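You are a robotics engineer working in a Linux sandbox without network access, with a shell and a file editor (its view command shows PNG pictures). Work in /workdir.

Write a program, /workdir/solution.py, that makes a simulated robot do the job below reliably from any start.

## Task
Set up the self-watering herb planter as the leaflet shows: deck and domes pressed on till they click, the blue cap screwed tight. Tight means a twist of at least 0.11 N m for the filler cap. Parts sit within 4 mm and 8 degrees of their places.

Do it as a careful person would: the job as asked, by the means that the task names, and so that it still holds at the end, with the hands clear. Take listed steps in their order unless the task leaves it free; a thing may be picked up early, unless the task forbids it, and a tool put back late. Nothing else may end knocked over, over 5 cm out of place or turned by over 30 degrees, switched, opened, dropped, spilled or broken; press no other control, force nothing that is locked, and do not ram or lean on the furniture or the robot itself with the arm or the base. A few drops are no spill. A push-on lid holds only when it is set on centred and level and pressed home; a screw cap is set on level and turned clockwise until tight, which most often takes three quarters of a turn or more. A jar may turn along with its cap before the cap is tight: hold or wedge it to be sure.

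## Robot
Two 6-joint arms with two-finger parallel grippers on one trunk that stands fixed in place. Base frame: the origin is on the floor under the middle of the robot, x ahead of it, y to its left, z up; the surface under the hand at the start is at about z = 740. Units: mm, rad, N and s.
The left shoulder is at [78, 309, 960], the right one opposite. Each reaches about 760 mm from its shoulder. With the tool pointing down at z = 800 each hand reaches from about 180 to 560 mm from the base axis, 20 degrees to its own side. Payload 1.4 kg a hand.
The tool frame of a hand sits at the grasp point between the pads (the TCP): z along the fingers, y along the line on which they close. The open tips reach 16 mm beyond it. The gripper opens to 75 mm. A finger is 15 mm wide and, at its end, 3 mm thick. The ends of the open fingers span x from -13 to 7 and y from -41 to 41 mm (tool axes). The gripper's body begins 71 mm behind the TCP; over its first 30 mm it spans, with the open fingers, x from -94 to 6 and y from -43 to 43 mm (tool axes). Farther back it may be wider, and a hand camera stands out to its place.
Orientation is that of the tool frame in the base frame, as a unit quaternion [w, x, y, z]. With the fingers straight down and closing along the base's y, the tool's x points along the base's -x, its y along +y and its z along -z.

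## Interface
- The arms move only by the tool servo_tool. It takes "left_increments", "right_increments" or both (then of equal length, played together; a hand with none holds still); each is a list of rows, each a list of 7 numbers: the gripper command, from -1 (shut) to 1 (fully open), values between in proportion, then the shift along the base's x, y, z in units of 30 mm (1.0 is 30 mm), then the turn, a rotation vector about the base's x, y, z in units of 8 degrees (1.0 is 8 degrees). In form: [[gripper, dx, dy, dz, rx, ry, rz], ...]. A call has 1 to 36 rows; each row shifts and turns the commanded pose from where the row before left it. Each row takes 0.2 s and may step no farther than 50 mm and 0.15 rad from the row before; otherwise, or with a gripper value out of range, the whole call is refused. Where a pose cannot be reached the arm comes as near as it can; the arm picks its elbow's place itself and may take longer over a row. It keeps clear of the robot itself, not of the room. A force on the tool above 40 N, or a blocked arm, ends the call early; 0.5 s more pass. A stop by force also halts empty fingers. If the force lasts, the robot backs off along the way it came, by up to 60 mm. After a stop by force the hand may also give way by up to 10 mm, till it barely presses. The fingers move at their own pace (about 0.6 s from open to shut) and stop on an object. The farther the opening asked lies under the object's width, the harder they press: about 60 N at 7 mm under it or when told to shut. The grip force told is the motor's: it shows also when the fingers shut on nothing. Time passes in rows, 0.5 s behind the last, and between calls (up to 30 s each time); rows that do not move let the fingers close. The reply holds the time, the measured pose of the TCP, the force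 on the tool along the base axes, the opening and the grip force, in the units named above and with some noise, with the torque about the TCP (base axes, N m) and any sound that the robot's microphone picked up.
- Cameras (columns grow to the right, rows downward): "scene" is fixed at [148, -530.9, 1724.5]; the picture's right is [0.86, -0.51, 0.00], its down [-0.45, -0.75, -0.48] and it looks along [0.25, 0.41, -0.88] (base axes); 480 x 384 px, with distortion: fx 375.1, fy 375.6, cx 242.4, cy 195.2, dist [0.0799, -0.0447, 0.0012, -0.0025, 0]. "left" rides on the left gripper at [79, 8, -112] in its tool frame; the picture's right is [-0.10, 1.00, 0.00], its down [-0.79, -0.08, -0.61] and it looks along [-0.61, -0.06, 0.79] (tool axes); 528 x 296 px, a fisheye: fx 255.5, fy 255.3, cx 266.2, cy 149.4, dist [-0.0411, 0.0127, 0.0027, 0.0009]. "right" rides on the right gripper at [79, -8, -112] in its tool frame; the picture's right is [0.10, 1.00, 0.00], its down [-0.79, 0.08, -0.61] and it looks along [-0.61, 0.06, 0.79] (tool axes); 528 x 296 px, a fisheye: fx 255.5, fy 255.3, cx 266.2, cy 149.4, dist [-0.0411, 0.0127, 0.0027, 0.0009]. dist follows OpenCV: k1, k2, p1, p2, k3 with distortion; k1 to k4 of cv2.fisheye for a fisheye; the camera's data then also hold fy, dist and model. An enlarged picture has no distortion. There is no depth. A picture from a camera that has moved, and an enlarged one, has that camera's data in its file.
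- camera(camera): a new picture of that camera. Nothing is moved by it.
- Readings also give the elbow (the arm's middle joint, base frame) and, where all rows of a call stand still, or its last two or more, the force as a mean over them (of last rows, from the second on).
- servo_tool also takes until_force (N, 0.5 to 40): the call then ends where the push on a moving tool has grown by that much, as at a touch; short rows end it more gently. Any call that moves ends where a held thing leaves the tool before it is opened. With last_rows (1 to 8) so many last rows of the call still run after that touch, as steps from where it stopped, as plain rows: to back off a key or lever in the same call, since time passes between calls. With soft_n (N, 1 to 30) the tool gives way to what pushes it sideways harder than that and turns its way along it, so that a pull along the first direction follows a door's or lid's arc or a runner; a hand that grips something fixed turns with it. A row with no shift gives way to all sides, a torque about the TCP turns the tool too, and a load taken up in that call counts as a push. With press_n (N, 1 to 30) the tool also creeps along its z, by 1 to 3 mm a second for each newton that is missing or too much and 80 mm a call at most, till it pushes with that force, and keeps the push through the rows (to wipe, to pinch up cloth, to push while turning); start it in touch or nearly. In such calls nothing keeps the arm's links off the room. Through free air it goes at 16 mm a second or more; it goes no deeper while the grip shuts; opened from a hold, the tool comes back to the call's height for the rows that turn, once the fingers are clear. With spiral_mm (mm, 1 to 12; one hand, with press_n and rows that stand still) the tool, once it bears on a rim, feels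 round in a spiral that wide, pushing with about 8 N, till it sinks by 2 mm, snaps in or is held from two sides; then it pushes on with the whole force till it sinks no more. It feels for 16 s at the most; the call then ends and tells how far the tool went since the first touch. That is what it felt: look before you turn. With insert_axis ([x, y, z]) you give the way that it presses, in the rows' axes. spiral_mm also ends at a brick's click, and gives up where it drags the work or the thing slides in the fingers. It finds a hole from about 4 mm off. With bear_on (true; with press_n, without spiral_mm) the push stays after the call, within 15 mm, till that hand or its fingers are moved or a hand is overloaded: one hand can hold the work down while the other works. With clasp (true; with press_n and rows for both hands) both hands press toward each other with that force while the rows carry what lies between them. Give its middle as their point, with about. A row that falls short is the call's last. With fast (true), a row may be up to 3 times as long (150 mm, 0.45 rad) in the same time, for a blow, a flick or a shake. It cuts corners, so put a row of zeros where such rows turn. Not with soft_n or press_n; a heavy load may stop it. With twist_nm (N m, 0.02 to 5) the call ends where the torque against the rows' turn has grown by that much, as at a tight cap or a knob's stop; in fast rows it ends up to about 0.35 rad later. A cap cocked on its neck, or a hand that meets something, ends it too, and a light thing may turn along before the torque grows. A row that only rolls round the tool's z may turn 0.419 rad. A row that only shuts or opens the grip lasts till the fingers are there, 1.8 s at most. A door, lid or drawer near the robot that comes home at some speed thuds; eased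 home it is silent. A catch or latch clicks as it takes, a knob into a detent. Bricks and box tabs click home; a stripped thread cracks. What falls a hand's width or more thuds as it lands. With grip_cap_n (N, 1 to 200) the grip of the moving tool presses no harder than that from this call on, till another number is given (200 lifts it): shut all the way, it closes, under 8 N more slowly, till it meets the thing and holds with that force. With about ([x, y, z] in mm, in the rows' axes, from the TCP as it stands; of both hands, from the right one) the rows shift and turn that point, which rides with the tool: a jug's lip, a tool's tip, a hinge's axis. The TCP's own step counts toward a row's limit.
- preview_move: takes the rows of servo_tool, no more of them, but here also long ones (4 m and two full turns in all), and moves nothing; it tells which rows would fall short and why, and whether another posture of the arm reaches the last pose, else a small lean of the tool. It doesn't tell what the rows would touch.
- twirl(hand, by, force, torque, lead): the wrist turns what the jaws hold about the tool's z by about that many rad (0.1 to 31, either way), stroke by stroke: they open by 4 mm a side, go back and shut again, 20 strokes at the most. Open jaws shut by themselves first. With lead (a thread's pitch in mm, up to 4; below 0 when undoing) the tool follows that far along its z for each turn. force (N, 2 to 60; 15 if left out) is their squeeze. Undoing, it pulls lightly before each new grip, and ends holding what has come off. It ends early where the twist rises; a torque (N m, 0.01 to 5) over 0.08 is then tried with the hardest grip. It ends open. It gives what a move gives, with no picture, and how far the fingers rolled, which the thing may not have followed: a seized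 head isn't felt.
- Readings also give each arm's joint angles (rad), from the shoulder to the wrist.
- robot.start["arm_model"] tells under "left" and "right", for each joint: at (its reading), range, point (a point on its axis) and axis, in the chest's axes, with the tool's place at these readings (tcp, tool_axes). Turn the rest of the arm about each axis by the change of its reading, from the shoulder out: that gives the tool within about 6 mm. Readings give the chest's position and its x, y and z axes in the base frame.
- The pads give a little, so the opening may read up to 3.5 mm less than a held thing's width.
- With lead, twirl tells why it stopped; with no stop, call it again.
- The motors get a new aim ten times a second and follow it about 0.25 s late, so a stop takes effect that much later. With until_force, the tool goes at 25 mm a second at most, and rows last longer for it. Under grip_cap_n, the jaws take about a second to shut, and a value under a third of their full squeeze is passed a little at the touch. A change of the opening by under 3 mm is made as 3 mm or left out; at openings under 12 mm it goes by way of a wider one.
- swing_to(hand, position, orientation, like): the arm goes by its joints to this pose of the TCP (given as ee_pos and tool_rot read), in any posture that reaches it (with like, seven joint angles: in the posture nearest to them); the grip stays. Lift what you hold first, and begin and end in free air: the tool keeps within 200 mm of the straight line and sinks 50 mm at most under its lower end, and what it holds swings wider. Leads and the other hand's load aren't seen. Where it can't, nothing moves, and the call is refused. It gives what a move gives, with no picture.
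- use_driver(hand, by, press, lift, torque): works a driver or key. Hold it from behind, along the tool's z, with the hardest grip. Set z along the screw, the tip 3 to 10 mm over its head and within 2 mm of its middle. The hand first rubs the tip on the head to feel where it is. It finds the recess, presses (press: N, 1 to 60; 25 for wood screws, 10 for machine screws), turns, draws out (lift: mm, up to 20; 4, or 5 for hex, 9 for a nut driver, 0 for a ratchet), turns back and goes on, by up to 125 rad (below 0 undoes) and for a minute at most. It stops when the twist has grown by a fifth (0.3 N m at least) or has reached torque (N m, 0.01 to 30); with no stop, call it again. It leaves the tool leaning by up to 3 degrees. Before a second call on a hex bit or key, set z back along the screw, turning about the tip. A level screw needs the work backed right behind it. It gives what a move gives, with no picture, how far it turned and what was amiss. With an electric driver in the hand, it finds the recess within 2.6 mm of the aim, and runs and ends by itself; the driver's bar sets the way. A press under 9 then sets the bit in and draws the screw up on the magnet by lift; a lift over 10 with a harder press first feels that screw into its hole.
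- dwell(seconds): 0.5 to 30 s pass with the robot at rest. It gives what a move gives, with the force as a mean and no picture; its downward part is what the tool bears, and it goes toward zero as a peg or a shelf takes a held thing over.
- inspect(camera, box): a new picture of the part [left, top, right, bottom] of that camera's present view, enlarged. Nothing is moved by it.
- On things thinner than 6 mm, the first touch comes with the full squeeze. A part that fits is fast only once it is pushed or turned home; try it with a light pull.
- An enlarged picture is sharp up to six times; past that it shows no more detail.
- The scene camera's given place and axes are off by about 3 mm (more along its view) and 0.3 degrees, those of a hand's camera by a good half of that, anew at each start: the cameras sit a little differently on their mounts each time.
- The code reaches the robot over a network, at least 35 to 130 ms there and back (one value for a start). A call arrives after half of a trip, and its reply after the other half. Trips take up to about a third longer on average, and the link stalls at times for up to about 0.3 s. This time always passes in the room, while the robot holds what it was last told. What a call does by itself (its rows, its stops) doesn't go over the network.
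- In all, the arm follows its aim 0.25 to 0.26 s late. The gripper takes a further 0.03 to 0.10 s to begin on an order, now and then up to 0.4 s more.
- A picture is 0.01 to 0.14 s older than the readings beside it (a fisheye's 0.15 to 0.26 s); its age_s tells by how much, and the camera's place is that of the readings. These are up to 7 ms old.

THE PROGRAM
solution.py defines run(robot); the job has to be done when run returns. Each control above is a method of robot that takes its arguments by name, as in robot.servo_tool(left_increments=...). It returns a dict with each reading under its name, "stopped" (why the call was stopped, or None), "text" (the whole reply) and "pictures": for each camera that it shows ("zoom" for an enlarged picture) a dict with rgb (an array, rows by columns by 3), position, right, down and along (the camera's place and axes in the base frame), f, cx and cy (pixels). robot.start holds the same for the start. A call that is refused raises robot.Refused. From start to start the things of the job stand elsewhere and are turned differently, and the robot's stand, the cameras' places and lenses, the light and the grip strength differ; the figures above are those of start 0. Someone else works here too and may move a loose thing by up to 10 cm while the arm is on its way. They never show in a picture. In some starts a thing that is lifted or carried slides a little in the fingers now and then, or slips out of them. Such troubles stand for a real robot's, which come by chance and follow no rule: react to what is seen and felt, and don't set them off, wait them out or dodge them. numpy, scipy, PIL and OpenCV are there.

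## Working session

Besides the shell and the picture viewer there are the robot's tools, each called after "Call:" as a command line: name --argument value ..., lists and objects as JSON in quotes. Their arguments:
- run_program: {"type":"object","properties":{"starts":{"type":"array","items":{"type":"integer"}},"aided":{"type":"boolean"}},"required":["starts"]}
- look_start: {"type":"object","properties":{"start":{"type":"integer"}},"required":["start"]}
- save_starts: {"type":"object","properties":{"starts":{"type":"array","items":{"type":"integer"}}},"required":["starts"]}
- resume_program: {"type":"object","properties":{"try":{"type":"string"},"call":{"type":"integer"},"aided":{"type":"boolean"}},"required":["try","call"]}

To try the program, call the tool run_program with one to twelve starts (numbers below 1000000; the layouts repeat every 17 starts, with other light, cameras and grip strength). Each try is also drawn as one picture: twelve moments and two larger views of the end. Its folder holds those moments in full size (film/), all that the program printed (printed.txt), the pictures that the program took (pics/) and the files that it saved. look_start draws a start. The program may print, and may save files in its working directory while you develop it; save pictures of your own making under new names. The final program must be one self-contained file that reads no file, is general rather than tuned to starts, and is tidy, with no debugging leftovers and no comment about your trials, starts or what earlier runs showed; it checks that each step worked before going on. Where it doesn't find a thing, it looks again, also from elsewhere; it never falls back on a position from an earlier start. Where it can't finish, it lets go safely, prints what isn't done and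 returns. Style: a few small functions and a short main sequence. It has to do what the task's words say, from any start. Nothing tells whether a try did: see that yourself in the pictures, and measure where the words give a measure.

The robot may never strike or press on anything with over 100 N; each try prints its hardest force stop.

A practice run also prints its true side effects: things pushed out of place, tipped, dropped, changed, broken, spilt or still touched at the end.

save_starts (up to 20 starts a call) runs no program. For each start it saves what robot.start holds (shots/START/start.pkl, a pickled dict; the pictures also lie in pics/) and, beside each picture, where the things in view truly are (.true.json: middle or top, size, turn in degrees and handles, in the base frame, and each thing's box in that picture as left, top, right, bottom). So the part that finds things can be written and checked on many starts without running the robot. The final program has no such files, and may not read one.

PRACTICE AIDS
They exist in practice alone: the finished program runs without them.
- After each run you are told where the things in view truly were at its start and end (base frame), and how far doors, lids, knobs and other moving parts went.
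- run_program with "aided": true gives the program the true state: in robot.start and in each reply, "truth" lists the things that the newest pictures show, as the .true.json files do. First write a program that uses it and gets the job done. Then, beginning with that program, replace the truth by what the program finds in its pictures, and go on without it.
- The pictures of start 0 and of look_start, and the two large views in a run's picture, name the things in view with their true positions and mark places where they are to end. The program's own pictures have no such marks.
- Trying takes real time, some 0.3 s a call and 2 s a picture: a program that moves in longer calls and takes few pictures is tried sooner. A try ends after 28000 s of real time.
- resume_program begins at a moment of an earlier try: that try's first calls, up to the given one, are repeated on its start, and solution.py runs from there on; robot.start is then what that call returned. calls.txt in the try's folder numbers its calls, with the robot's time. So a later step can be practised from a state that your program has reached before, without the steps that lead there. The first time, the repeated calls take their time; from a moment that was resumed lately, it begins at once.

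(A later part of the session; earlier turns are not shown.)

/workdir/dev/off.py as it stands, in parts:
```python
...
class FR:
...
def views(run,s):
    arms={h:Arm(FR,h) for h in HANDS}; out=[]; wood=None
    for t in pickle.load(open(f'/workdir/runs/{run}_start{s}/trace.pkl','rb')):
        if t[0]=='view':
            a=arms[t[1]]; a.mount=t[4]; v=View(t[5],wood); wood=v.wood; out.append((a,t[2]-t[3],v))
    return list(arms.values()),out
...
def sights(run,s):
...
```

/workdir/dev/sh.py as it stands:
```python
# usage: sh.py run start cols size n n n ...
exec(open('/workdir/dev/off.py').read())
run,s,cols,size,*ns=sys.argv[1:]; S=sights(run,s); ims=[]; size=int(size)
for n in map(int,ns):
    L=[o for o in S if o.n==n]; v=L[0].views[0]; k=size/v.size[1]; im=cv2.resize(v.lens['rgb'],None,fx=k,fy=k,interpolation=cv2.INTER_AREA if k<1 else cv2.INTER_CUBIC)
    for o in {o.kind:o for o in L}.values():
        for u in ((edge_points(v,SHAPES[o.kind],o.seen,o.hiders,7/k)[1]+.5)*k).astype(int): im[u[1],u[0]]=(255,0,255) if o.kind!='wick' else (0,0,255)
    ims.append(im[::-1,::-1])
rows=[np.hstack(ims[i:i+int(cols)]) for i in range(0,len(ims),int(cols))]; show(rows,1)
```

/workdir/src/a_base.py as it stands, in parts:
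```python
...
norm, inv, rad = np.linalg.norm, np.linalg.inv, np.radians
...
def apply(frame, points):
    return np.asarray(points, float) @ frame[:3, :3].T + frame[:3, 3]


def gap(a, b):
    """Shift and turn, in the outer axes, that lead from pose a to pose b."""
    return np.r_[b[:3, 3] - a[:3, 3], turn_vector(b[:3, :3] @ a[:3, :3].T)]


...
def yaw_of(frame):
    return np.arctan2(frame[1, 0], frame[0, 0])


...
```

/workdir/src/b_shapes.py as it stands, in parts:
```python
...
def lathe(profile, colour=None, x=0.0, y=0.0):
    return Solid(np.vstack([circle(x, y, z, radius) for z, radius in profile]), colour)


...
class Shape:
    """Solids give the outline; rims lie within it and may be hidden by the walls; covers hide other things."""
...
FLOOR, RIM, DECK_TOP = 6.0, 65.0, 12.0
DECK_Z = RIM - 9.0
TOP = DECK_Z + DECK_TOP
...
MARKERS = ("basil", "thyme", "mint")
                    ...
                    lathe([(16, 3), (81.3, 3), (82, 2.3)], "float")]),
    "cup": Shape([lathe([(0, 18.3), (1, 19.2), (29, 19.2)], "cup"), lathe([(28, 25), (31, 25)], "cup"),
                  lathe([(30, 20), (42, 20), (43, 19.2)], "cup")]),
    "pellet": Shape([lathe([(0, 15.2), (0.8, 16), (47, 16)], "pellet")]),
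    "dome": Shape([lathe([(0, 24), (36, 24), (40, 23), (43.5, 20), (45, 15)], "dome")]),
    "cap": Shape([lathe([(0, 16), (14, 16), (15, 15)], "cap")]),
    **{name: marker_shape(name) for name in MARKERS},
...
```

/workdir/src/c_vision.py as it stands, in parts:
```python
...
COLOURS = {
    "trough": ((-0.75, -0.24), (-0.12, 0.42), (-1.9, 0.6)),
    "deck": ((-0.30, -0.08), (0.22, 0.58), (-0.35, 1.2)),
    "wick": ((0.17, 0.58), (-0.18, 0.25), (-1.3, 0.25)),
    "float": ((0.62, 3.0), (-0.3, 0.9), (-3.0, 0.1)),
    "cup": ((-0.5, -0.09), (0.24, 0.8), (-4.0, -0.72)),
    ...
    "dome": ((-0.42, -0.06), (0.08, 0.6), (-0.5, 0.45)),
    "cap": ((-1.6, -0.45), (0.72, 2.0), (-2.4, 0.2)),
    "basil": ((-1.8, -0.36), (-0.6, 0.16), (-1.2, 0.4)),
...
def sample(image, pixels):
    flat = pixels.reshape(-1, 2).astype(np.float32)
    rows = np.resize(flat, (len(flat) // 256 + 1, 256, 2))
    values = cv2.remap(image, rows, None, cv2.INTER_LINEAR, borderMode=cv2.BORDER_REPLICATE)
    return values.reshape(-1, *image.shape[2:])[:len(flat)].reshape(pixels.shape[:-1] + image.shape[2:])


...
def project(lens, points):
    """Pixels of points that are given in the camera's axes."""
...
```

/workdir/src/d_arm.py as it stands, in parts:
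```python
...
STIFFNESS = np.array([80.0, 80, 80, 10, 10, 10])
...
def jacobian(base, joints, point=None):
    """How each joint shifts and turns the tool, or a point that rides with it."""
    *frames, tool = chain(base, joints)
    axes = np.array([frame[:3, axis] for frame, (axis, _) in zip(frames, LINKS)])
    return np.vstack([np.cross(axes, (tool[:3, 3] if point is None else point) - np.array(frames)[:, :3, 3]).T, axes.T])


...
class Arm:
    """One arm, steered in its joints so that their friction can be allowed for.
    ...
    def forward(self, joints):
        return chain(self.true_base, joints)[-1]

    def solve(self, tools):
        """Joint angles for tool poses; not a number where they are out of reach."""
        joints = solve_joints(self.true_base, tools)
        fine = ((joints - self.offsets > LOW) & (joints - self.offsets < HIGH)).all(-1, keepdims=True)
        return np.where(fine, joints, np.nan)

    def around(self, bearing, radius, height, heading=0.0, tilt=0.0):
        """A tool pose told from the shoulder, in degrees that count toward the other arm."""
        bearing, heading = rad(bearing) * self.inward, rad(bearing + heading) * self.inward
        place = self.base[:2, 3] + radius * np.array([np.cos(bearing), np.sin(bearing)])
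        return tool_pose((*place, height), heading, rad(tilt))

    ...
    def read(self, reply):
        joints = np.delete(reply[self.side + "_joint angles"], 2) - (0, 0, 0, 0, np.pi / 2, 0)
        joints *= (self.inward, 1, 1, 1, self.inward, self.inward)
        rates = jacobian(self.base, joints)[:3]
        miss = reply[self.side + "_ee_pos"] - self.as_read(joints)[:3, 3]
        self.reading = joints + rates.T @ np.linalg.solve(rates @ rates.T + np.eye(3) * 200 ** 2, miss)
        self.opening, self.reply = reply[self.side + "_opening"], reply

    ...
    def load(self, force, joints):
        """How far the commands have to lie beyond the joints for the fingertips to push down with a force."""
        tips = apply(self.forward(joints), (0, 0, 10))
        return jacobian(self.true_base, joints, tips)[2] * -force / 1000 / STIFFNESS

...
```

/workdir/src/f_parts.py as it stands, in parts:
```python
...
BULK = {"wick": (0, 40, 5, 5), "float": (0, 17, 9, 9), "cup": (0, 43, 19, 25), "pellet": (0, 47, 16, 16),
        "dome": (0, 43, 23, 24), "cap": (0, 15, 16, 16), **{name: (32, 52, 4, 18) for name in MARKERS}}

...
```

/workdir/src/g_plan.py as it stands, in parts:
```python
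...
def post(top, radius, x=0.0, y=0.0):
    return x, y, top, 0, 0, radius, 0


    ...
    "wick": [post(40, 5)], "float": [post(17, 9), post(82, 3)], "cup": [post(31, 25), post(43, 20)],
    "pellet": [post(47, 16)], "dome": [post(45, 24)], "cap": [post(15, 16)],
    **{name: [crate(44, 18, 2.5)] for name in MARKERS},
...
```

View /workdir/start0/pics/000_scene.png

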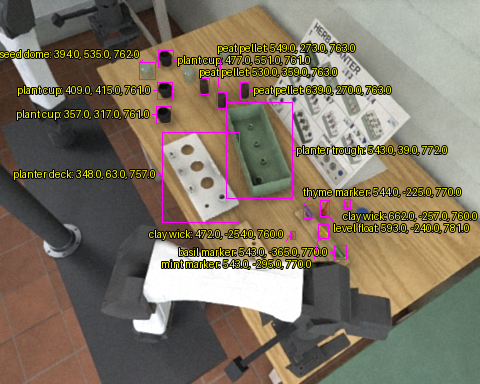

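View /workdir/runs/015_start3/film.png

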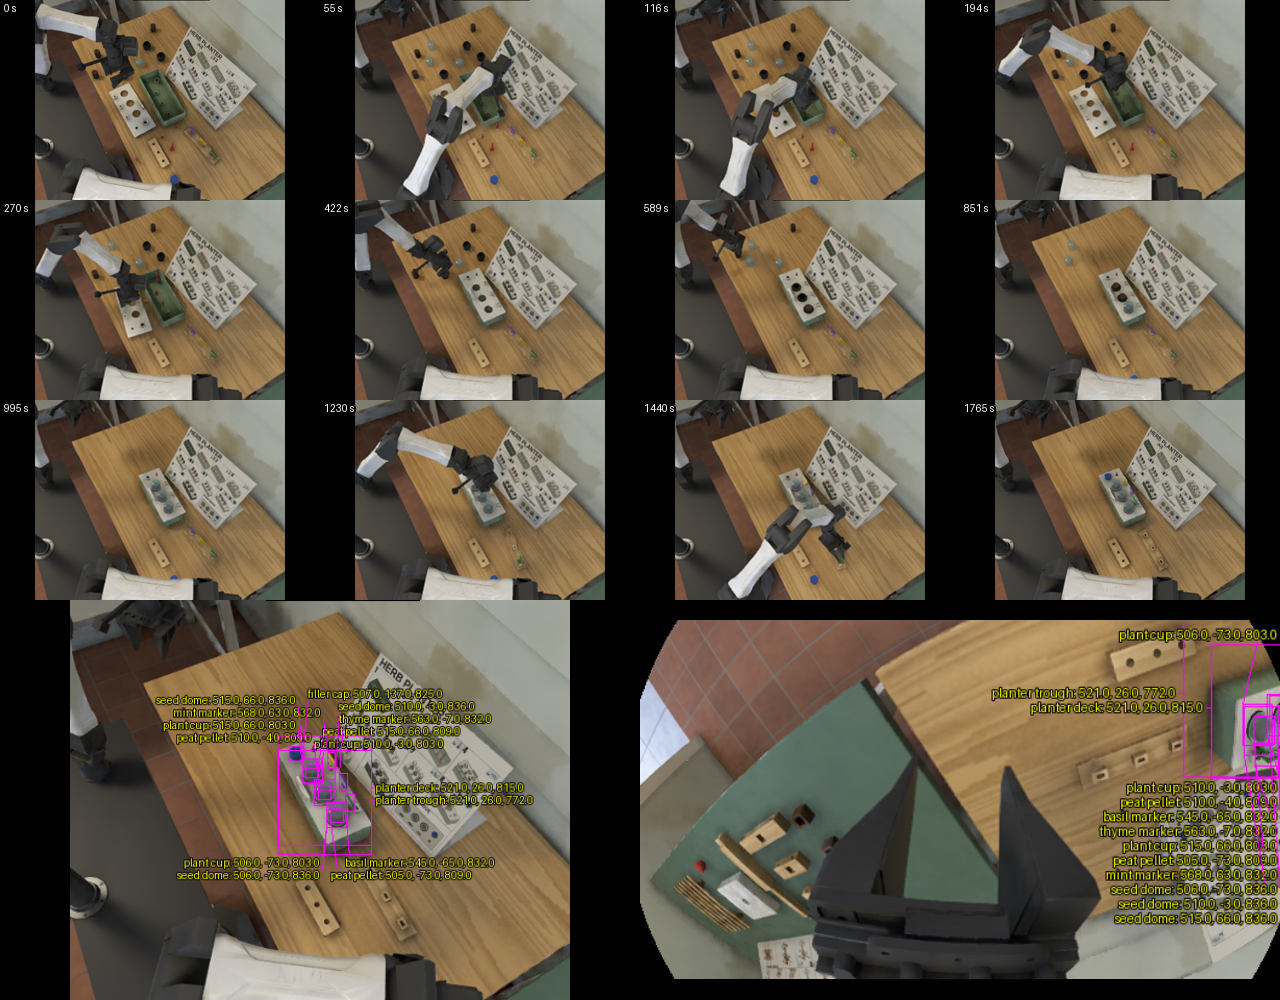

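```bash
cd /workdir && for s in 0 5 11; do echo "--- $s"; python dev/lg.py 015 $s | cut -c1-330 | head -34; done
```

```text
--- 0

wick@468,-260,740 R0 w10 >329,-16,752 c2.65 a(1,1,0) g8.7 h#4(1,0,0,0,-1,0) O(2,-6,6,1) D(0,-1,0,1) L#7(1,0,-1,0)
wick@326,-18,753 L28 w10 >580,126,746 c1.65 a(4,-5,2) a(-1,3,1) g8.7 ~12wi.51 h#13(-5,1,-2,1,-9,0) O(-1,-2,13,0) D(1,2,1,1) L#16(2,2,0,0)
wick@660,-268,740 R35 w10 >557,58,748 c2.27 a(2,0,-1) g8.7 h#21(-1,0,-2,0,0,0) O(-2,-7,18,0) D(8,-1,12,2) O(-1,-1,13,1) D(10,1,11,2) O(-2,-3,15,1) D(8,-2,11,1) O(3,-2,18,0) D(2,0,10,1) O(-3,-1,16,1) D(5,-1,12,1) O(1,-2,21,1) D(6,0,12,1) O(2,2,19,0) D(0,1,1,1) L#36(1,0,0,1)
wick@304,-328,740 R28 w10 >540,-12,748 c1.77 a(-2,-1,2) g8.7 h#41(0,0,2,0,-1,0) O(-2,-2,21,1) D(3,0,8,1) O(1,3,18,0) D(3,2,8,1) O(-2,-2,15,0) D(0,0,-2,0) L#48(1,1,0,1)
float@592,-248,740 R28 w6 >485,-65,748 c1.35 a(6,0,8) a(0,-2,3) g5.0 h#54(0,0,2,0,-1,0) O(3,-1,28,0) D(3,1,-6,1) L#57(2,0,-1,0)
deck@349,59,741 L0 w20.8 >373,98,740 c2.38 a(2,0,1) g20.7 h#61(0,0,1,0,0,0) O(0,0,5,0) D(-1,3,1,0) L#63(1,4,1,0)
deck@373,98,740 L20 w20.8 >543,31,798 c1.37 a(-2,0,0) g20.7 h#67(-1,0,0,0,0,0) O(4,-4,27,1) N(-4,0,11,1) D(-2,0,6,1) S(-4,1,8,2) O(5,-3,13,1) D(-2,-1,0,0) S(0,0,3,1) L#73(1,1,3,1)
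press@5,0,68 L28 T(0,-1,-5) b10 <heard: snap> b17 <stopped in row 6 (hand): the arm was blocked (ha> b24
cup@360,316,740 L28 w40 >579,125,784 c1.93 a(-13,-1,-6) a(-6,-1,-5) a(-7,-2,-2) g45.4
cup@363,313,740 L28 w40 >579,125,784 c1.93 a(-5,0,-4) a(0,1,-2) g38.9 h#87(-1,1,1,1,-1,0) O(2,1,40,2) D(1,1,-2,0) L#90(1,2,1,0)
cup@420,416,740 L28 w40 >559,58,783 c1.98 a(8,1,-2) a(3,0,-3) g45.1
cup@413,412,740 L28 w40 >559,58,783 c1.98 a(3,0,-2) g42.3 h#99(-3,0,1,-2,-2,0) O(1,-1,35,0) D(1,0,-2,0) L#102(2,-1,0,0)
cup@484,552,740 L35 w40 >539,-8,784 c2.06 a(4,-2,0) g38.9 h#107(-4,2,4,-1,-3,1) O(-1,-4,36,0) D(2,-1,-3,0) L#110(2,-2,1,0)
pellet@552,268,740 L28 w32 >579,127,800 c2.03 a(2,0,-2) g30.5 ~114pe.54 h#115(3,0,4,1,-4,1) O(-1,2,26,2) D(2,0,0,0) L#118(-3,0,-8,0)
pellet@644,264,740 L35 w32 >559,59,800 c2.17 a(2,2,0) g30.5 h#123(0,1,0,0,1,0) O(2,4,35,1) D(1,0,-4,0) L#126(-4,1,-9,1)
pellet@532,352,740 L35 w32 >540,-9,800 c2.18 a(0,3,-4) a(-1,-3,-1) g30.8 h#132(-1,1,-1,0,1,0) O(2,-2,36,0) D(1,-1,-3,0) L#135(0,0,-11,1)
dome@516,432,740 L28 w48 >579,125,815 c1.63 a(5,-1,-1) g47.3 h#140(-2,1,-1,-1,1,0) O(2,-2,34,1) N(1,-2,18,1) D(1,0,-2,0) ~145cu.55 S(1,0,0,1) L#147(2,-1,0,0)
press@-101,8,116 L35 T(2,-4,-4) b10 <heard: snap> b17 <stopped in row 6 (hand): the arm was blocked (ha> b24
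dome@676,452,740 L41 w48 >562,60,815 c2.24 a(5,-2,1) a(4,-4,1) g47.6 ~155do.25 h#156(1,1,2,-1,-2,0) O(-4,0,19,2) N(0,-2,14,1) D(2,0,-1,0) S(2,0,0,1) L#163(1,-3,1,0)
press@-31,8,117 L35 T(5,0,-4) b10 <heard: snap> b17 <stopped in row 6 (hand): the arm was blocked (ha> b24
dome@400,528,740 L35 w48 >541,-9,815 c1.97 a(7,-7,-8) a(0,0,-5) a(-4,-2,-4) g46.8 h#173(0,1,-5,-1,0,0) O(-2,-1,26,0) N(1,-2,17,1) D(0,-2,-1,0) ~178cu.35 S(0,0,1,3) L#180(4,3,1,0)
press@40,9,116 R35 T(3,0,-4) b10 <stopped in row 6 (hand): the arm was blocked (ha> b17
basil@540,-372,748 R35 w36 >491,7,811 c3.06 a(-6,2,-1) a(-4,0,-1) g35.8 h#189(1,-1,0,2,1,-1) O(-2,1,22,1) D(-2,3,11,1) O(-1,-3,12,1) D(-1,2,-3,0) L#194(-3,3,0,1)
basil@489,6,810 L28 w36 >529,140,810 c1.36 a(-2,7,1) a(-4,3,-1) g35.6 h#200(1,0,-2,1,1,1) O(1,3,20,9) D(-4,7,10,1) O(1,0,18,0) D(-1,6,-3,1) L#205(2,4,0,1)
thyme@540,-232,748 R41 w5 >511,76,811 c2.33 a(-5,-2,1) a(-3,-1,-2) g4.5 h#211(0,1,-5,0,1,-1) O(2,-6,19,1) D(-7,5,8,1) O(0,2,15,0) D(-4,4,7,1) L#216(-3,5,-1,0)
mint@540,-304,748 R35 w36 >490,7,811 c1.7 a(5,2,-2) a(3,1,0) g35.6 h#222(1,-1,0,1,1,-1) O(-3,0,19,1) D(0,0,-2,0) L#225(-2,2,1,1)
cap@684,-312,740 R41 w32 >533,-79,814 c3.03 a(11,-3,1) a(8,-3,1) a(3,-1,0) g0.0
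cap@665,-313,749 R35 w32 >533,-79,814 c2.3 a(9,0,5) a(3,2,1) g0.0
cap@666,-312,750 R35 w32 >533,-79,814 c2.28 a(3,-1,4) a(2,1,-1) g0.0
cap@670,-314,750 R35 w32 >533,-79,814 c2.33 a(5,-1,5) a(-3,1,0) g0.0
cap@678,-315,751 R41 w32 >533,-79,814 c2.4 a(0,1,5) a(-1,1,0) g0.0
cap@689,-314,750 R41 w32 >533,-79,814 c2.47 a(2,0,4) a(-1,0,1) g0.0
cap@697,-316,750 R41 w32 >533,-79,814 c2.55 a(3,-2,5) a(0,0,0) g0.0
--- 5

wick@448,-8,740 L35 w10 >593,84,746 c1.87 a(1,-5,-1) g8.8 h#4(-1,0,-1,-1,-1,-1) O(2,1,19,0) D(-1,1,-2,1) L#7(2,1,-1,0)
wick@412,-224,740 R35 w10 >581,16,749 c2.07 a(-1,0,-2) g8.8 h#12(-1,1,-3,0,0,1) O(1,-6,22,0) D(1,-1,-3,0) L#15(3,-1,0,0)
wick@680,-456,740 R41 w10 >569,-55,748 c2.36 a(1,-1,0) g8.8 h#20(0,1,0,0,0,0) O(1,-2,19,0) D(6,1,9,2) ~23wi.45 ~23wi.45 {held not seen} O(-2,-4,13,1) D(0,1,-5,0) L#25(2,1,-1,0)
float@448,-152,740 R20 w6 >524,-120,748 c1.19 a(-2,0,-3) g4.8 h#30(2,1,-4,0,1,0) O(4,0,30,1) D(0,1,-4,0) L#33(0,0,-1,0)
deck@344,-24,740 L0 w20.8 >369,16,740 c2.57 a(1,1,1) g20.9 h#37(1,0,1,0,0,0) O(-2,-2,4,1) D(1,-2,0,0) L#39(3,0,0,1)
deck@369,16,740 L28 w20.8 >570,-15,796 c1.55 a(3,-2,-1) g20.7 h#43(1,0,-1,-1,-1,0) O(0,-6,26,2) N(1,0,11,0) D(0,8,1,2) S(-1,9,4,3) L#47(-1,11,3,2)
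press@5,0,68 R35 T(2,-4,-6) b10 <stopped in row 6 (hand): the arm was blocked (ha> b17
cup@460,192,740 L35 w40 >601,84,784 c2.12 a(2,0,0) g38.7 h#55(-4,0,3,0,-1,-1) O(-1,4,35,2) D(1,2,1,1) L#58(3,2,3,1)
cup@548,468,740 L41 w40 >589,14,784 c2.29 a(1,0,0) g38.7 h#63(0,0,2,1,0,0) O(2,6,36,1) D(3,1,0,1) L#66(4,3,2,2)
cup@312,404,740 L41 w40 >578,-55,784 c2.66 a(-7,-3,-3) a(-1,-1,-2) g38.9 ~71cu.57 h#72(-2,0,1,1,-2,0) O(-1,-1,34,2) D(3,-1,2,0) L#75(3,-1,3,1)
pellet@472,288,740 L35 w32 >602,84,800 c2.26 a(1,0,-3) a(1,0,-1) g30.4 h#81(1,1,-1,0,1,0) O(0,1,34,1) D(0,0,-5,0) L#84(-6,0,-7,0)
pellet@356,244,740 L41 w32 >590,15,800 c2.43 a(-1,-2,-5) a(0,-1,0) g30.6 h#90(-1,1,0,0,0,1) ~91cu.54 O(1,2,34,1) D(5,0,-4,1) L#93(-4,-1,-8,0)
pellet@624,424,740 L47 w32 >578,-55,800 c2.63 a(8,4,-2) a(0,1,0) g30.8 h#99(0,0,0,1,0,0) ~100cu.43 O(2,0,37,1) D(3,1,-4,1) L#102(-4,1,-8,1)
dome@552,216,740 L35 w48 >601,85,818 c1.87 a(6,0,-1) a(-1,0,0) g47.3 h#108(-1,0,0,1,0,0) O(2,1,26,0) N(1,-2,16,0) D(0,1,1,0) S(2,1,0,1) ~115do.52 L#115(-1,2,3,0)
press@-102,9,119 L41 T(2,2,-6) b10 <heard: snap | stopped in row 6 (hand): the arm w> b17
dome@652,332,740 L41 w48 >592,15,816 c2.27 a(3,0,-4) a(2,-3,0) g47.3 ~123do.56 h#124(-4,2,4,-2,-2,1) O(1,2,27,1) N(1,2,16,0) D(3,-1,-1,0) S(0,0,1,0) L#131(2,-1,0,0)
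press@-30,10,120 L41 T(2,0,-6) <stopped in row 6 (hand): the arm was blocked (ha> b10
dome@444,424,740 L52 w48 >581,-53,816 c2.59 a(4,0,-3) a(1,-1,-1) g47.3 h#140(1,1,-1,0,0,0) ~141cu.20 O(1,2,31,0) N(0,-2,17,1) D(2,-1,0,1) ~145do.57 ~145cu.24 S(2,-2,3,3) ~147do.46 L#147(0,0,0,0)
press@39,9,118 R41 T(6,1,-4) b10 <heard: snap | stopped in row 6 (hand): the arm w> b17
basil@564,-360,748 R57 w36 >553,88,812 c2.88 a(-2,-1,-2) g35.4 h#155(1,1,-3,0,1,0) O(-5,-2,20,1) D(-2,1,1,1) L#158(-3,4,0,1)
thyme@576,-224,748 R35 w36 >536,20,810 c2.8 a(5,1,-2) a(-1,1,0) g35.4 h#164(0,1,0,0,0,1) O(0,2,20,0) D(0,0,11,0) O(2,-1,20,0) D(0,5,9,1) O(0,-13,20,18) D(0,5,0,1) L#171(-3,5,1,0)
mint@572,-292,748 R28 w36 >528,-50,810 c1.47 a(-4,1,-5) a(1,3,-2) g35.6 h#177(1,1,-1,1,7,2) O(1,2,13,19) D(0,7,8,1) ~180mi.59 ~180mi.59 O(0,7,18,11) D(1,-13,-10,2) ~182mi.00 L#182(0,0,0,0)
cap@488,-208,740 R28 w32 >583,-128,815 c2.65 a(4,4,-1) a(1,2,0) g0.0
cap@475,-219,752 R28 w32 >583,-128,815 c2.05 a(3,0,4) a(1,1,0) g0.0
cap@471,-213,751 R28 w32 >583,-128,815 c2.05 a(0,-1,4) a(0,3,2) g0.0
cap@472,-212,752 R28 w32 >583,-128,815 c2.05 a(0,0,4) a(0,-3,0) g0.0
cap@473,-213,751 R28 w32 >583,-128,815 c2.05 a(3,0,3) g0.0
cap@479,-214,752 R28 w32 >583,-128,815 c2.05 a(6,-2,4) a(0,2,0) g0.0
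cap@478,-214,751 R28 w32 >583,-128,815 c2.05 a(3,0,4) a(1,1,1) g0.0
cap@482,-214,751 R28 w32 >583,-128,815 c2.05 a(2,-1,4) a(0,1,1) g0.0
cap@489,-213,751 R28 w32 >583,-128,815 c2.06 a(4,-1,4) a(0,-1,0) g0.0
cap@494,-217,752 R28 w32 >583,-128,815 c2.06 a(5,0,5) a(2,-1,0) g0.0
--- 11

wick@604,-84,740 R28 w10 >323,-9,752 c3.42 ~2wi.00 a(2,-1,1) g8.7 h#4(-1,0,0,0,0,0) O(-4,0,2,1) D(-2,-1,0,0) L#7(0,-1,0,0)
wick@321,-9,753 L20 w10 >525,137,746 c1.46 a(0,0,0) g8.7 h#12(0,0,-1,0,0,0) O(1,1,21,0) D(1,1,-3,0) L#15(2,2,-1,0)
wick@272,-136,740 L20 w10 >518,67,748 c1.48 a(2,0,2) g8.7 h#20(-2,0,1,0,-1,0) O(2,-1,25,1) D(-1,2,-1,1) L#23(0,0,0,0)
wick@432,-364,740 R28 w10 >513,-3,747 c1.64 a(1,2,-2) g8.7 h#28(0,0,-3,0,0,1) O(-2,-5,20,0) D(-1,-1,-2,0) L#31(2,-2,-1,0)
float@528,-200,740 R20 w6 >472,-69,748 c1.18 a(4,-1,-2) g5.0 h#36(1,0,-1,0,0,0) O(0,-1,27,1) D(1,0,-5,0) L#39(1,-1,-2,0)
deck@342,67,741 L10 w20.8 >510,38,796 c1.46 a(0,2,0) g20.7 h#43(0,0,-1,1,0,0) O(-2,-4,28,2) N(0,0,14,0) D(0,-1,3,1) S(0,-1,4,1) L#47(1,1,3,1)
press@5,0,68 L28 T(0,0,-6) b10 b17 <heard: snap | stopped in row 6 (hand): the arm w> b24
cup@560,268,740 L20 w40 >525,138,783 c1.72 a(-1,2,-2) g39.2 h#55(1,0,-2,0,2,1) ~56cu.50 {held not seen} O(-2,1,33,0) D(-1,0,-1,0) L#58(1,1,0,1)
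cup@740,408,740 L57 w40 >520,69,783 c3.06 a(2,-4,1) g38.6 h#63(-1,1,4,-1,-1,0) O(-1,-3,34,0) D(23,-2,26,6) ~66cu.19 ~66cu.28 {held not seen} O(0,1,31,0) D(15,-1,14,4) ~68cu.26 ~68cu.27 {held not seen} O(2,0,37,1) D(16,-1,13,3) ~70cu.16 L#70(0,0,0,0)
cup@556,548,740 L28 w40 >514,-1,784 c1.96 a(4,-4,-2) a(2,-1,2) g38.9 ~75cu.56 h#76(-4,1,5,0,-3,1) O(-8,-2,31,2) D(1,-1,-3,0) L#79(2,-2,0,0)
pellet@424,252,740 L20 w32 >525,138,799 c1.8 a(-3,0,-6) a(-3,-1,-2) g30.5 h#85(-2,0,-3,0,-4,-1) O(1,2,35,1) D(1,0,-3,0) ~88pe.55 L#88(-5,1,-4,0)
pellet@344,316,740 L28 w32 >514,-2,799 c2.05 a(-8,0,-8) a(-5,0,-5) a(-5,-2,-3) g30.5 h#95(0,0,-3,0,1,0) O(-5,-5,37,1) D(2,-1,-3,0) ~98pe.57 L#98(-4,-3,-8,1)
pellet@316,376,740 L28 w32 >519,69,800 c1.96 a(-4,-1,-9) a(-5,-3,-5) a(-5,-2,-3) g30.5 h#105(0,0,-4,-1,0,0) ~106cu.10 O(-10,-7,45,2) D(30,-13,34,8) ~108pe.24 ~108pe.37 {held not seen} ~108cu.03 O(5,2,31,1) D(9,0,16,2) ~110pe.24 ~110pe.40 {held not seen} ~110cu.06 O(-1,0,29,0) D(10,-1,16,2) ~112pe.08 ~112pe.32 {held not seen} ~11
dome@444,356,740 L20 w48 >524,137,814 c1.39 a(5,1,-1) a(2,-2,0) g47.6 h#120(-1,1,0,-1,1,0) O(0,-1,26,0) N(-2,-2,16,0) D(2,-1,4,1) S(2,0,6,1) O(-3,1,14,1) D(4,-2,8,1) S(5,-2,10,1) O(-1,-4,16,4) D(1,1,3,0) ~133cu.55 S(1,0,4,1) L#135(1,-1,0,0)
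press@-100,10,116 L20 T(1,-1,-5) b10 <heard: snap> b17 b24 <heard: pop | stopped in row 5 (hand): the arm wa> b31 <heard: snap>
dome@356,468,740 L28 w48 >516,-4,814 c1.64 a(5,0,-8) a(-1,-4,-6) a(-5,-1,-4) g46.8 h#145(-2,0,-10,0,0,0) O(0,-3,29,0) N(-1,-2,16,0) D(0,0,-1,1) ~150do.51 ~150cu.30 S(1,0,1,9) L#152(3,0,0,0)
press@42,9,116 L35 T(5,0,-4) b10 <heard: snap> b17 <stopped in row 6 (hand): the arm was blocked (ha> b24
dome@460,572,740 L28 w48 >520,66,814 c1.67 a(4,-6,-6) a(-2,-2,-3) a(-6,-1,-5) g47.3 h#162(2,2,-7,-3,-1,2) ~163cu.09 O(-10,-8,36,1) ~165do.27 ~165cu.05 N(14,7,32,22) D(-6,6,13,5) ~167do.18 ~167do.52 ~167cu.00 S(-12,0,4,4)
```

```bash
cd /workdir && export OMP_NUM_THREADS=1 && python dev/sh.py 015 3 5 256 176 179 182 189 192 199 202 209 212 261 | tail -1; cat /tmp/f3.py; cat dev/dbg.py
```

```text
exec(open('/workdir/dev/off.py').read())
np.set_printoptions(formatter={'float':lambda x:'%5.1f'%x})
D=[]
for run,s in [('015',0),('015',3),('015',5),('015',11),('013',0),('013',3),('013',11)]:
    bad=set()
    for t in pickle.load(open(f'/workdir/runs/{run}_start{s}/trace.pkl','rb')):
        if t[0]=='say' and t[1]=='== press': bad.add(t[3])
        if t[0]=='follow' and t[4] and t[1] not in bad:
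            _,side,path,way,free,q,bias,fr=t; last=path[-1]-path[max(len(path)-3,0)]; F=chain(np.eye(4),path[-1]); r=[np.hypot(*f[:2,3])*np.sign(f[:2,3]@F[0][:2,0]) for f in F]
            D.append((s,side,len(path),(bias+way*fr-(q-path[-1]))*1000,way,last*1000,np.array(r)/100,path[-1]))
for j in range(6):
    print('J',j+1,' b0 bL f0 fL  | resid')
    for s in (0,3,5,11,None):
      o=''
      for side in HANDS:
        d=[x for x in D if s in(x[0],None) and x[1]==side and abs(x[5][j])>6 and x[4][j]==np.sign(x[5][j])]
        y=np.array([x[3][j] for x in d]); w=np.array([x[4][j] for x in d]); r=np.array([x[6] for x in d]); tr=np.array([x[2]==2 for x in d])
        L={0:r[:,3]-4,1:(r[:,3]+r[:,5])/2-4,2:(r[:,3]+r[:,5])/2-r[:,2]-2.2,3:r[:,6]-r[:,3]-.5,4:r[:,6]-r[:,3]-.5,5:r[:,6]-r[:,3]-.5}[j]
        A=np.c_[w*0+1,L,w,w*L,w*tr]; c=least_squares(lambda c:np.r_[A@c-y,c*.1],np.zeros(5),loss='soft_l1',f_scale=3).x; e=np.abs(A@c-y)
        o+=f'  {side[0]} n{len(d):3d} {c} |e| {np.percentile(e,[68,95])}'
      if j in (1,2,3) or s is None: print(s,o,'Lsd %.1f'%L.std())
import pickle, json, glob
np.set_printoptions(precision=2,suppress=True,linewidth=220)
def overlay(view,items,hiders=(),im=None):
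    im=view.lens['rgb'].copy() if im is None else im
    for shape,placed in items:
        pts,px,n,c,r=edge_points(view,shape,placed,hiders)
        for u in px.round().astype(int): im[u[1],u[0]]=(255,0,255)
    return im
def show(ims,n,fn='/workdir/m.png',s=1):
    h=max(i.shape[0] for i in ims);w=max(i.shape[1] for i in ims); W=np.zeros((h*((len(ims)+n-1)//n),w*n,3),np.uint8)
    for k,i in enumerate(ims): W[h*(k//n):h*(k//n)+i.shape[0],w*(k%n):w*(k%n)+i.shape[1]]=i
    cv2.imwrite(fn,cv2.resize(W[:,:,::-1],None,fx=s,fy=s,interpolation=cv2.INTER_AREA))
def rpose(r,h):
    w,x,y,z=r[h+'_tool_rot']; return pose(r[h+'_ee_pos'],Rotation.from_quat([x,y,z,w]).as_matrix())
```

View /workdir/m.png

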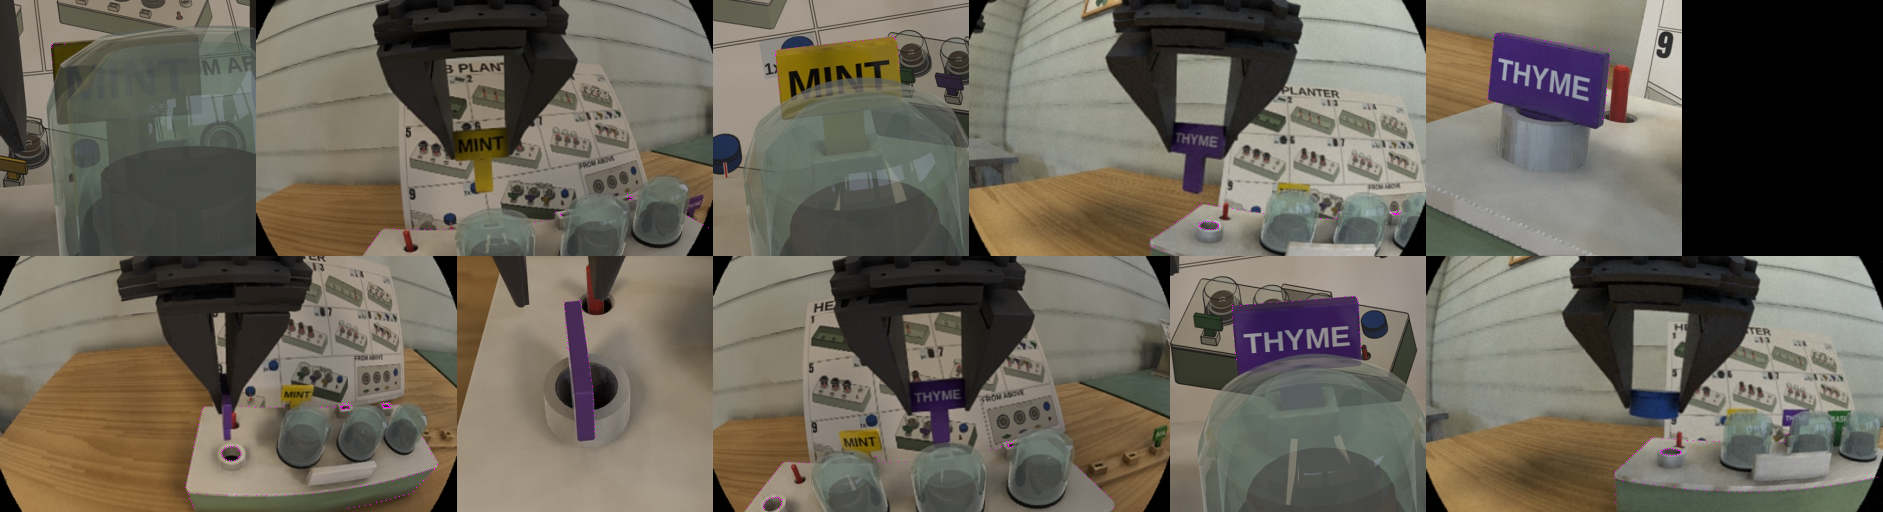

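```bash
cd /workdir && export OMP_NUM_THREADS=1 && cat > /tmp/a.py <<'E'
exec(open('/workdir/dev/off.py').read())
for o in sights('015',3):
    if o.kind in('thyme','mint'):
        c=o.views[0].camera; w=c@o.seen; print(o.n,o.kind,'%.2f'%o.share,'yaw %.0f'%np.degrees(yaw_of(w)),'eye y in part %.0f'%inv(o.seen)[1,3],end=' | ')
E
python /tmp/a.py; python - <<'E'
import json
for s in (3,0):
  for t in json.load(open(f'/workdir/shots/{s}/pics/000_scene.true.json'))['things']:
    if 'marker' in t['name']: print(s,{k:v for k,v in t.items() if k!='box'})
E
cat runs/015_start3/printed.txt | tail -5; tail -3 runs/015_start3/calls.txt | cut -c1-300
```

```text
164 mint 1.00 yaw -81 eye y in part -4 | 165 mint 0.97 yaw -83 eye y in part -4 | 166 mint 0.97 yaw -83 eye y in part 3 | 167 mint 0.97 yaw -83 eye y in part 3 | 168 mint 0.96 yaw -83 eye y in part 3 | 169 mint 0.72 yaw 85 eye y in part -1 | 171 mint 0.70 yaw 85 eye y in part -1 | 173 mint 0.00 yaw 86 eye y in part 27 | 174 mint 1.00 yaw 86 eye y in part 180 | 175 mint 1.00 yaw 86 eye y in part 178 | 176 mint 1.00 yaw 86 eye y in part 153 | 177 mint 1.00 yaw 86 eye y in part 148 | 178 mint 0.94 yaw 87 eye y in part 148 | 180 mint 0.95 yaw 85 eye y in part 148 | 182 mint 0.98 yaw 85 eye y in part 179 | 183 thyme 0.56 yaw -82 eye y in part -190 | 184 thyme 0.24 yaw -82 eye y in part -187 | 185 thyme 0.43 yaw -82 eye y in part -154 | 186 thyme 0.44 yaw -82 eye y in part -151 | 187 thyme 0.42 yaw -82 eye y in part -149 | 188 thyme 0.30 yaw -74 eye y in part -150 | 188 thyme 0.71 yaw -82 eye y in part -139 | 190 thyme 0.73 yaw -76 eye y in part -138 | 192 thyme 0.66 yaw -75 eye y in part -183 | 193 thyme 0.71 yaw -76 eye y in part 5 | 194 thyme 0.27 yaw -76 eye y in part 6 | 195 thyme 0.20 yaw -76 eye y in part 8 | 196 thyme 0.42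 yaw -76 eye y in part -3 | 197 thyme 0.26 yaw -78 eye y in part 5 | 198 thyme 1.00 yaw 5 eye y in part 7 | 200 thyme 0.96 yaw 5 eye y in part 5 | 202 thyme 0.89 yaw 5 eye y in part 5 | 203 thyme 1.00 yaw 5 eye y in part 166 | 204 thyme 0.89 yaw 5 eye y in part 167 | 205 thyme 0.86 yaw 5 eye y in part 144 | 206 thyme 0.83 yaw 5 eye y in part 144 | 207 thyme 0.84 yaw 5 eye y in part 145 | 208 thyme 0.77 yaw 84 eye y in part 141 | 210 thyme 0.75 yaw 85 eye y in part 141 | 212 thyme 0.99 yaw 85 eye y in part 171 | 3 {'name': 'basil marker', 'centre': [574.0, -352.0, 770.0], 'size': [36.0, 5.0, 44.0], 'yaw': -82.0, 'tilt': 0, 'foot_top_z': [748.0, 792.0]}
3 {'name': 'thyme marker', 'centre': [555.0, -213.0, 770.0], 'size': [36.0, 5.0, 44.0], 'yaw': -82.0, 'tilt': 0, 'foot_top_z': [748.0, 792.0]}
3 {'name': 'mint marker', 'centre': [564.0, -282.0, 770.0], 'size': [36.0, 5.0, 44.0], 'yaw': -82.0, 'tilt': 0, 'foot_top_z': [748.0, 792.0]}
0 {'name': 'basil marker', 'centre': [543.0, -365.0, 770.0], 'size': [36.0, 5.0, 44.0], 'yaw': -90.0, 'tilt': 0, 'foot_top_z': [748.0, 792.0]}
0 {'name': 'thyme marker', 'centre': [544.0, -225.0, 770.0], 'size': [36.0, 5.0, 44.0], 'yaw': -90.0, 'tilt': 0, 'foot_top_z': [748.0, 792.0]}
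0 {'name': 'mint marker', 'centre': [543.0, -295.0, 770.0], 'size': [36.0, 5.0, 44.0], 'yaw': -90.0, 'tilt': 0, 'foot_top_z': [748.0, 792.0]}
954 1759.0 s servo_tool
955 1759.1 s inspect
956 1765.0 s servo_tool
```

```bash
cd /workdir && export OMP_NUM_THREADS=1 && cat > /tmp/a.py <<'E'
exec(open('/workdir/dev/off.py').read())
a=Arm(FR,'right')
for r,z in ((480,856),(560,856),(620,856),(560,810)):
  o=''
  for t in (0,10,20,28,35,41,47):
    T=a.around(30,r,z+16,0,t); q=a.solve(T)
    if np.isnan(q).any(): continue
    o+=f' t{t} b{q[2]-.24:.1f}:'
    for al in (0,10,17):
        F=20*np.r_[np.tan(rad(al))*np.array([np.cos(rad(30)),np.sin(rad(30))]),-1]
        L=jacobian(a.base,q,apply(T,(0,0,14)))[:3].T@F/1000/STIFFNESS; L+=np.sign(L)*np.array([0,35,16,18,0,0])/1000
        g=gap(T,a.forward(q+L)); o+=' %.0f'%norm(g[:3])
  print(r,z,o)
# tones of parts in fitted pictures
import collections; D=collections.defaultdict(list)
for s in (0,3,5):
  for o in sights('015',s):
    if o.kind in MARKERS+('cap',) and o.views[0].zoom>1.5 and o.share>.4:
        v=o.views[0]; P=np.array([(x,0,z) for x in(-14,0,14) for z in(26,42)]+[(0,0,20)]) if o.kind!='cap' else np.array([(x,y,12) for x in(-6,6) for y in(-6,6)])
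        t=sample(v.tones,project(v.lens,apply(o.seen,P)))-v.wood; D[o.kind,s].append(np.median(t,0))
np.set_printoptions(precision=2)
for k,v in sorted(D.items()): print(k,len(v),np.percentile(v,[10,50,90],axis=0).T.tolist().__repr__()[:0],np.percentile(v,[10,50,90],axis=0).T.round(2).tolist(),COLOURS[k[0]])
E
python /tmp/a.py
```

```text
480 856  t10 b0.7: 95 85 82 t20 b1.1: 114 96 83 t28 b1.3: 133 113 98 t35 b1.5: 152 129 113 t41 b1.6: 167 145 128 t47 b1.7: 182 160 143
560 856  t28 b0.7: 151 133 121 t35 b1.0: 169 150 136 t41 b1.2: 186 165 150 t47 b1.3: 201 180 165
620 856  t35 b0.1: 180 165 153 t41 b0.6: 200 182 169 t47 b0.9: 217 198 184
560 810  t20 b0.3: 136 120 106 t28 b0.8: 156 136 121 t35 b1.0: 175 152 136 t41 b1.2: 190 167 150 t47 b1.4: 205 182 165
('basil', 0) 15  [[-1.01, -0.83, -0.64], [-0.33, -0.29, -0.17], [-0.69, -0.47, -0.23]] ((-1.8, -0.36), (-0.6, 0.16), (-1.2, 0.4))
('basil', 3) 2  [[-0.81, -0.78, -0.74], [-0.3, -0.28, -0.25], [-0.49, -0.46, -0.43]] ((-1.8, -0.36), (-0.6, 0.16), (-1.2, 0.4))
('basil', 5) 5  [[-0.9, -0.69, -0.66], [-0.35, -0.23, -0.13], [-0.89, -0.66, -0.43]] ((-1.8, -0.36), (-0.6, 0.16), (-1.2, 0.4))
('cap', 0) 31  [[-0.63, -0.49, -0.38], [0.76, 0.83, 0.96], [-0.89, -0.76, -0.58]] ((-1.6, -0.45), (0.72, 2.0), (-2.4, 0.2))
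('cap', 3) 26  [[-0.72, -0.5, -0.34], [0.6, 0.82, 1.09], [-1.52, -1.11, -0.45]] ((-1.6, -0.45), (0.72, 2.0), (-2.4, 0.2))
('cap', 5) 29  [[-0.77, -0.59, -0.47], [0.8, 0.88, 0.98], [-0.95, -0.83, -0.47]] ((-1.6, -0.45), (0.72, 2.0), (-2.4, 0.2))
('mint', 0) 6  [[-0.03, -0.02, -0.02], [-1.43, -1.28, -1.02], [-0.27, -0.06, 0.19]] ((-0.2, 0.15), (-2.6, -0.45), (-0.6, 0.7))
('mint', 3) 12  [[-0.24, -0.06, 0.01], [-1.38, -0.87, 0.22], [-0.39, -0.01, 0.16]] ((-0.2, 0.15), (-2.6, -0.45), (-0.6, 0.7))
('mint', 5) 9  [[-0.0, 0.03, 0.06], [-1.8, -1.11, -0.64], [-0.41, -0.09, 0.23]] ((-0.2, 0.15), (-2.6, -0.45), (-0.6, 0.7))
('thyme', 0) 7  [[0.07, 0.07, 0.19], [0.8, 0.97, 1.07], [-0.91, -0.81, -0.74]] ((-0.08, 0.7), (0.58, 1.9), (-2.0, 0.1))
('thyme', 3) 17  [[0.15, 0.21, 0.34], [0.63, 1.17, 1.47], [-1.55, -1.22, -0.86]] ((-0.08, 0.7), (0.58, 1.9), (-2.0, 0.1))
('thyme', 5) 9  [[0.15, 0.27, 0.35], [0.96, 1.11, 1.22], [-1.31, -1.14, -0.83]] ((-0.08, 0.7), (0.58, 1.9), (-2.0, 0.1))
```

```bash
cd /workdir && export OMP_NUM_THREADS=1 && python - <<'E'
import re
def sub(f,a,b):
    s=open(f).read(); assert a in s,(f,a); open(f,'w').write(s.replace(a,b))
B='src/b_shapes.py'
sub(B,'DECK_Z = RIM - 9.0','DECK_Z = RIM - 7.0')
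sub(B,'''    "cup": Shape([lathe([(0, 18.3), (1, 19.2), (29, 19.2)], "cup"), lathe([(28, 25), (31, 25)], "cup"),
                  lathe([(30, 20), (42, 20), (43, 19.2)], "cup")]),
    "pellet": Shape([lathe([(0, 15.2), (0.8, 16), (47, 16)], "pellet")]),
    "dome": Shape([lathe([(0, 24), (36, 24), (40, 23), (43.5, 20), (45, 15)], "dome")]),
    "cap": Shape([lathe([(0, 16), (14, 16), (15, 15)], "cap")]),''','''    "cup": Shape([lathe([(0, 17.1), (2.4, 19.1), (29, 19.1)], "cup"), lathe([(27.9, 25), (31, 25)], "cup"),
                  lathe([(30, 19.9), (41.2, 19.9), (43, 18.9)], "cup")]),
    "pellet": Shape([lathe([(0, 13.7), (2.3, 16), (46.7, 16)], "pellet")]),
    "dome": Shape([lathe([(0, 24), (34.8, 24), (41.4, 20.9), (45, 14.7)], "dome")]),
    "cap": Shape([lathe([(0, 17.6), (16, 17.6), (17, 16.6)], "cap")]),''')
sub('src/c_vision.py','"cap": ((-1.6, -0.45), (0.72, 2.0)','"cap": ((-1.6, -0.33), (0.68, 2.0)')
sub('src/f_parts.py','"cap": (0, 15, 16, 16)','"cap": (0, 17, 17, 18)')
sub('src/g_plan.py','"cap": [post(15, 16)]','"cap": [post(17, 18)]')
E
cat dev/sh2.py; python dev/sh2.py 015 5 256 3:183 3:184 3:186 3:205 3:208 3:225 3:226 3:259 3:262 3:270 | tail -12
```

```text
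# refit and show; usage: sh2.py run cols size start:n ...
exec(open('/workdir/dev/off.py').read())
run,cols,size,*ns=sys.argv[1:]; C={}; ims=[]; size=int(size)
for item in ns:
    s,n=item.split(':'); S=C.setdefault(s,sights(run,s)); n=int(n)
    L=[o for o in S if o.n==n]; v=L[0].views[0]; k=size/v.size[1]; im=cv2.resize(v.lens['rgb'],None,fx=k,fy=k,interpolation=cv2.INTER_AREA if k<1 else cv2.INTER_CUBIC)
    for o in {o.kind:o for o in L[::-1]}.values():
        seen,share,_=best_fit(o.views,SHAPES[o.kind],[o.guess],o.doubt,o.hiders,o.span,o.slide); print(item,o.kind,'%.2f'%share,gap(np.eye(4),inv(o.guess)@seen)*(1,1,1,57,57,57))
        for u in ((edge_points(v,SHAPES[o.kind],seen,o.hiders,7/k)[1]+.5)*k).astype(int): im[u[1],u[0]]=(255,0,255) if o.kind!='wick' else (0,255,255)
    ims.append(im[::-1,::-1])
rows=[np.hstack(ims[i:i+int(cols)]) for i in range(0,len(ims),int(cols))]; show(rows,1)
3:183 thyme 0.56 [-2.28  3.49 -1.51  0.04  0.31 -0.31]
3:184 thyme 0.24 [-0.44 -3.29  1.96  0.1  -0.35 -0.18]
3:186 thyme 0.44 [-1.25 -6.25  3.26 -0.07 -0.71 -0.4 ]
3:205 thyme 0.86 [-1.68  0.21 -0.14 -0.02  0.43  0.37]
3:208 thyme 0.78 [ 1.07  0.14 -0.32  0.02 -0.62 -0.01]
3:225 cap 0.75 [13.61  1.75 -7.2  -0.18  0.56  0.01]
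3:226 cap 0.76 [17.06  1.6  -4.42 -0.1   0.37  0.23]
3:259 cap 0.71 [ 5.96  0.23 -0.13 -0.3  -1.39 -0.02]
3:262 cap 0.77 [ 0.76  0.65 -0.12 -0.09  0.63  0.01]
3:270 cap 1.00 [10.75  2.3   2.77 -0.23 -0.25 -0.15]
```

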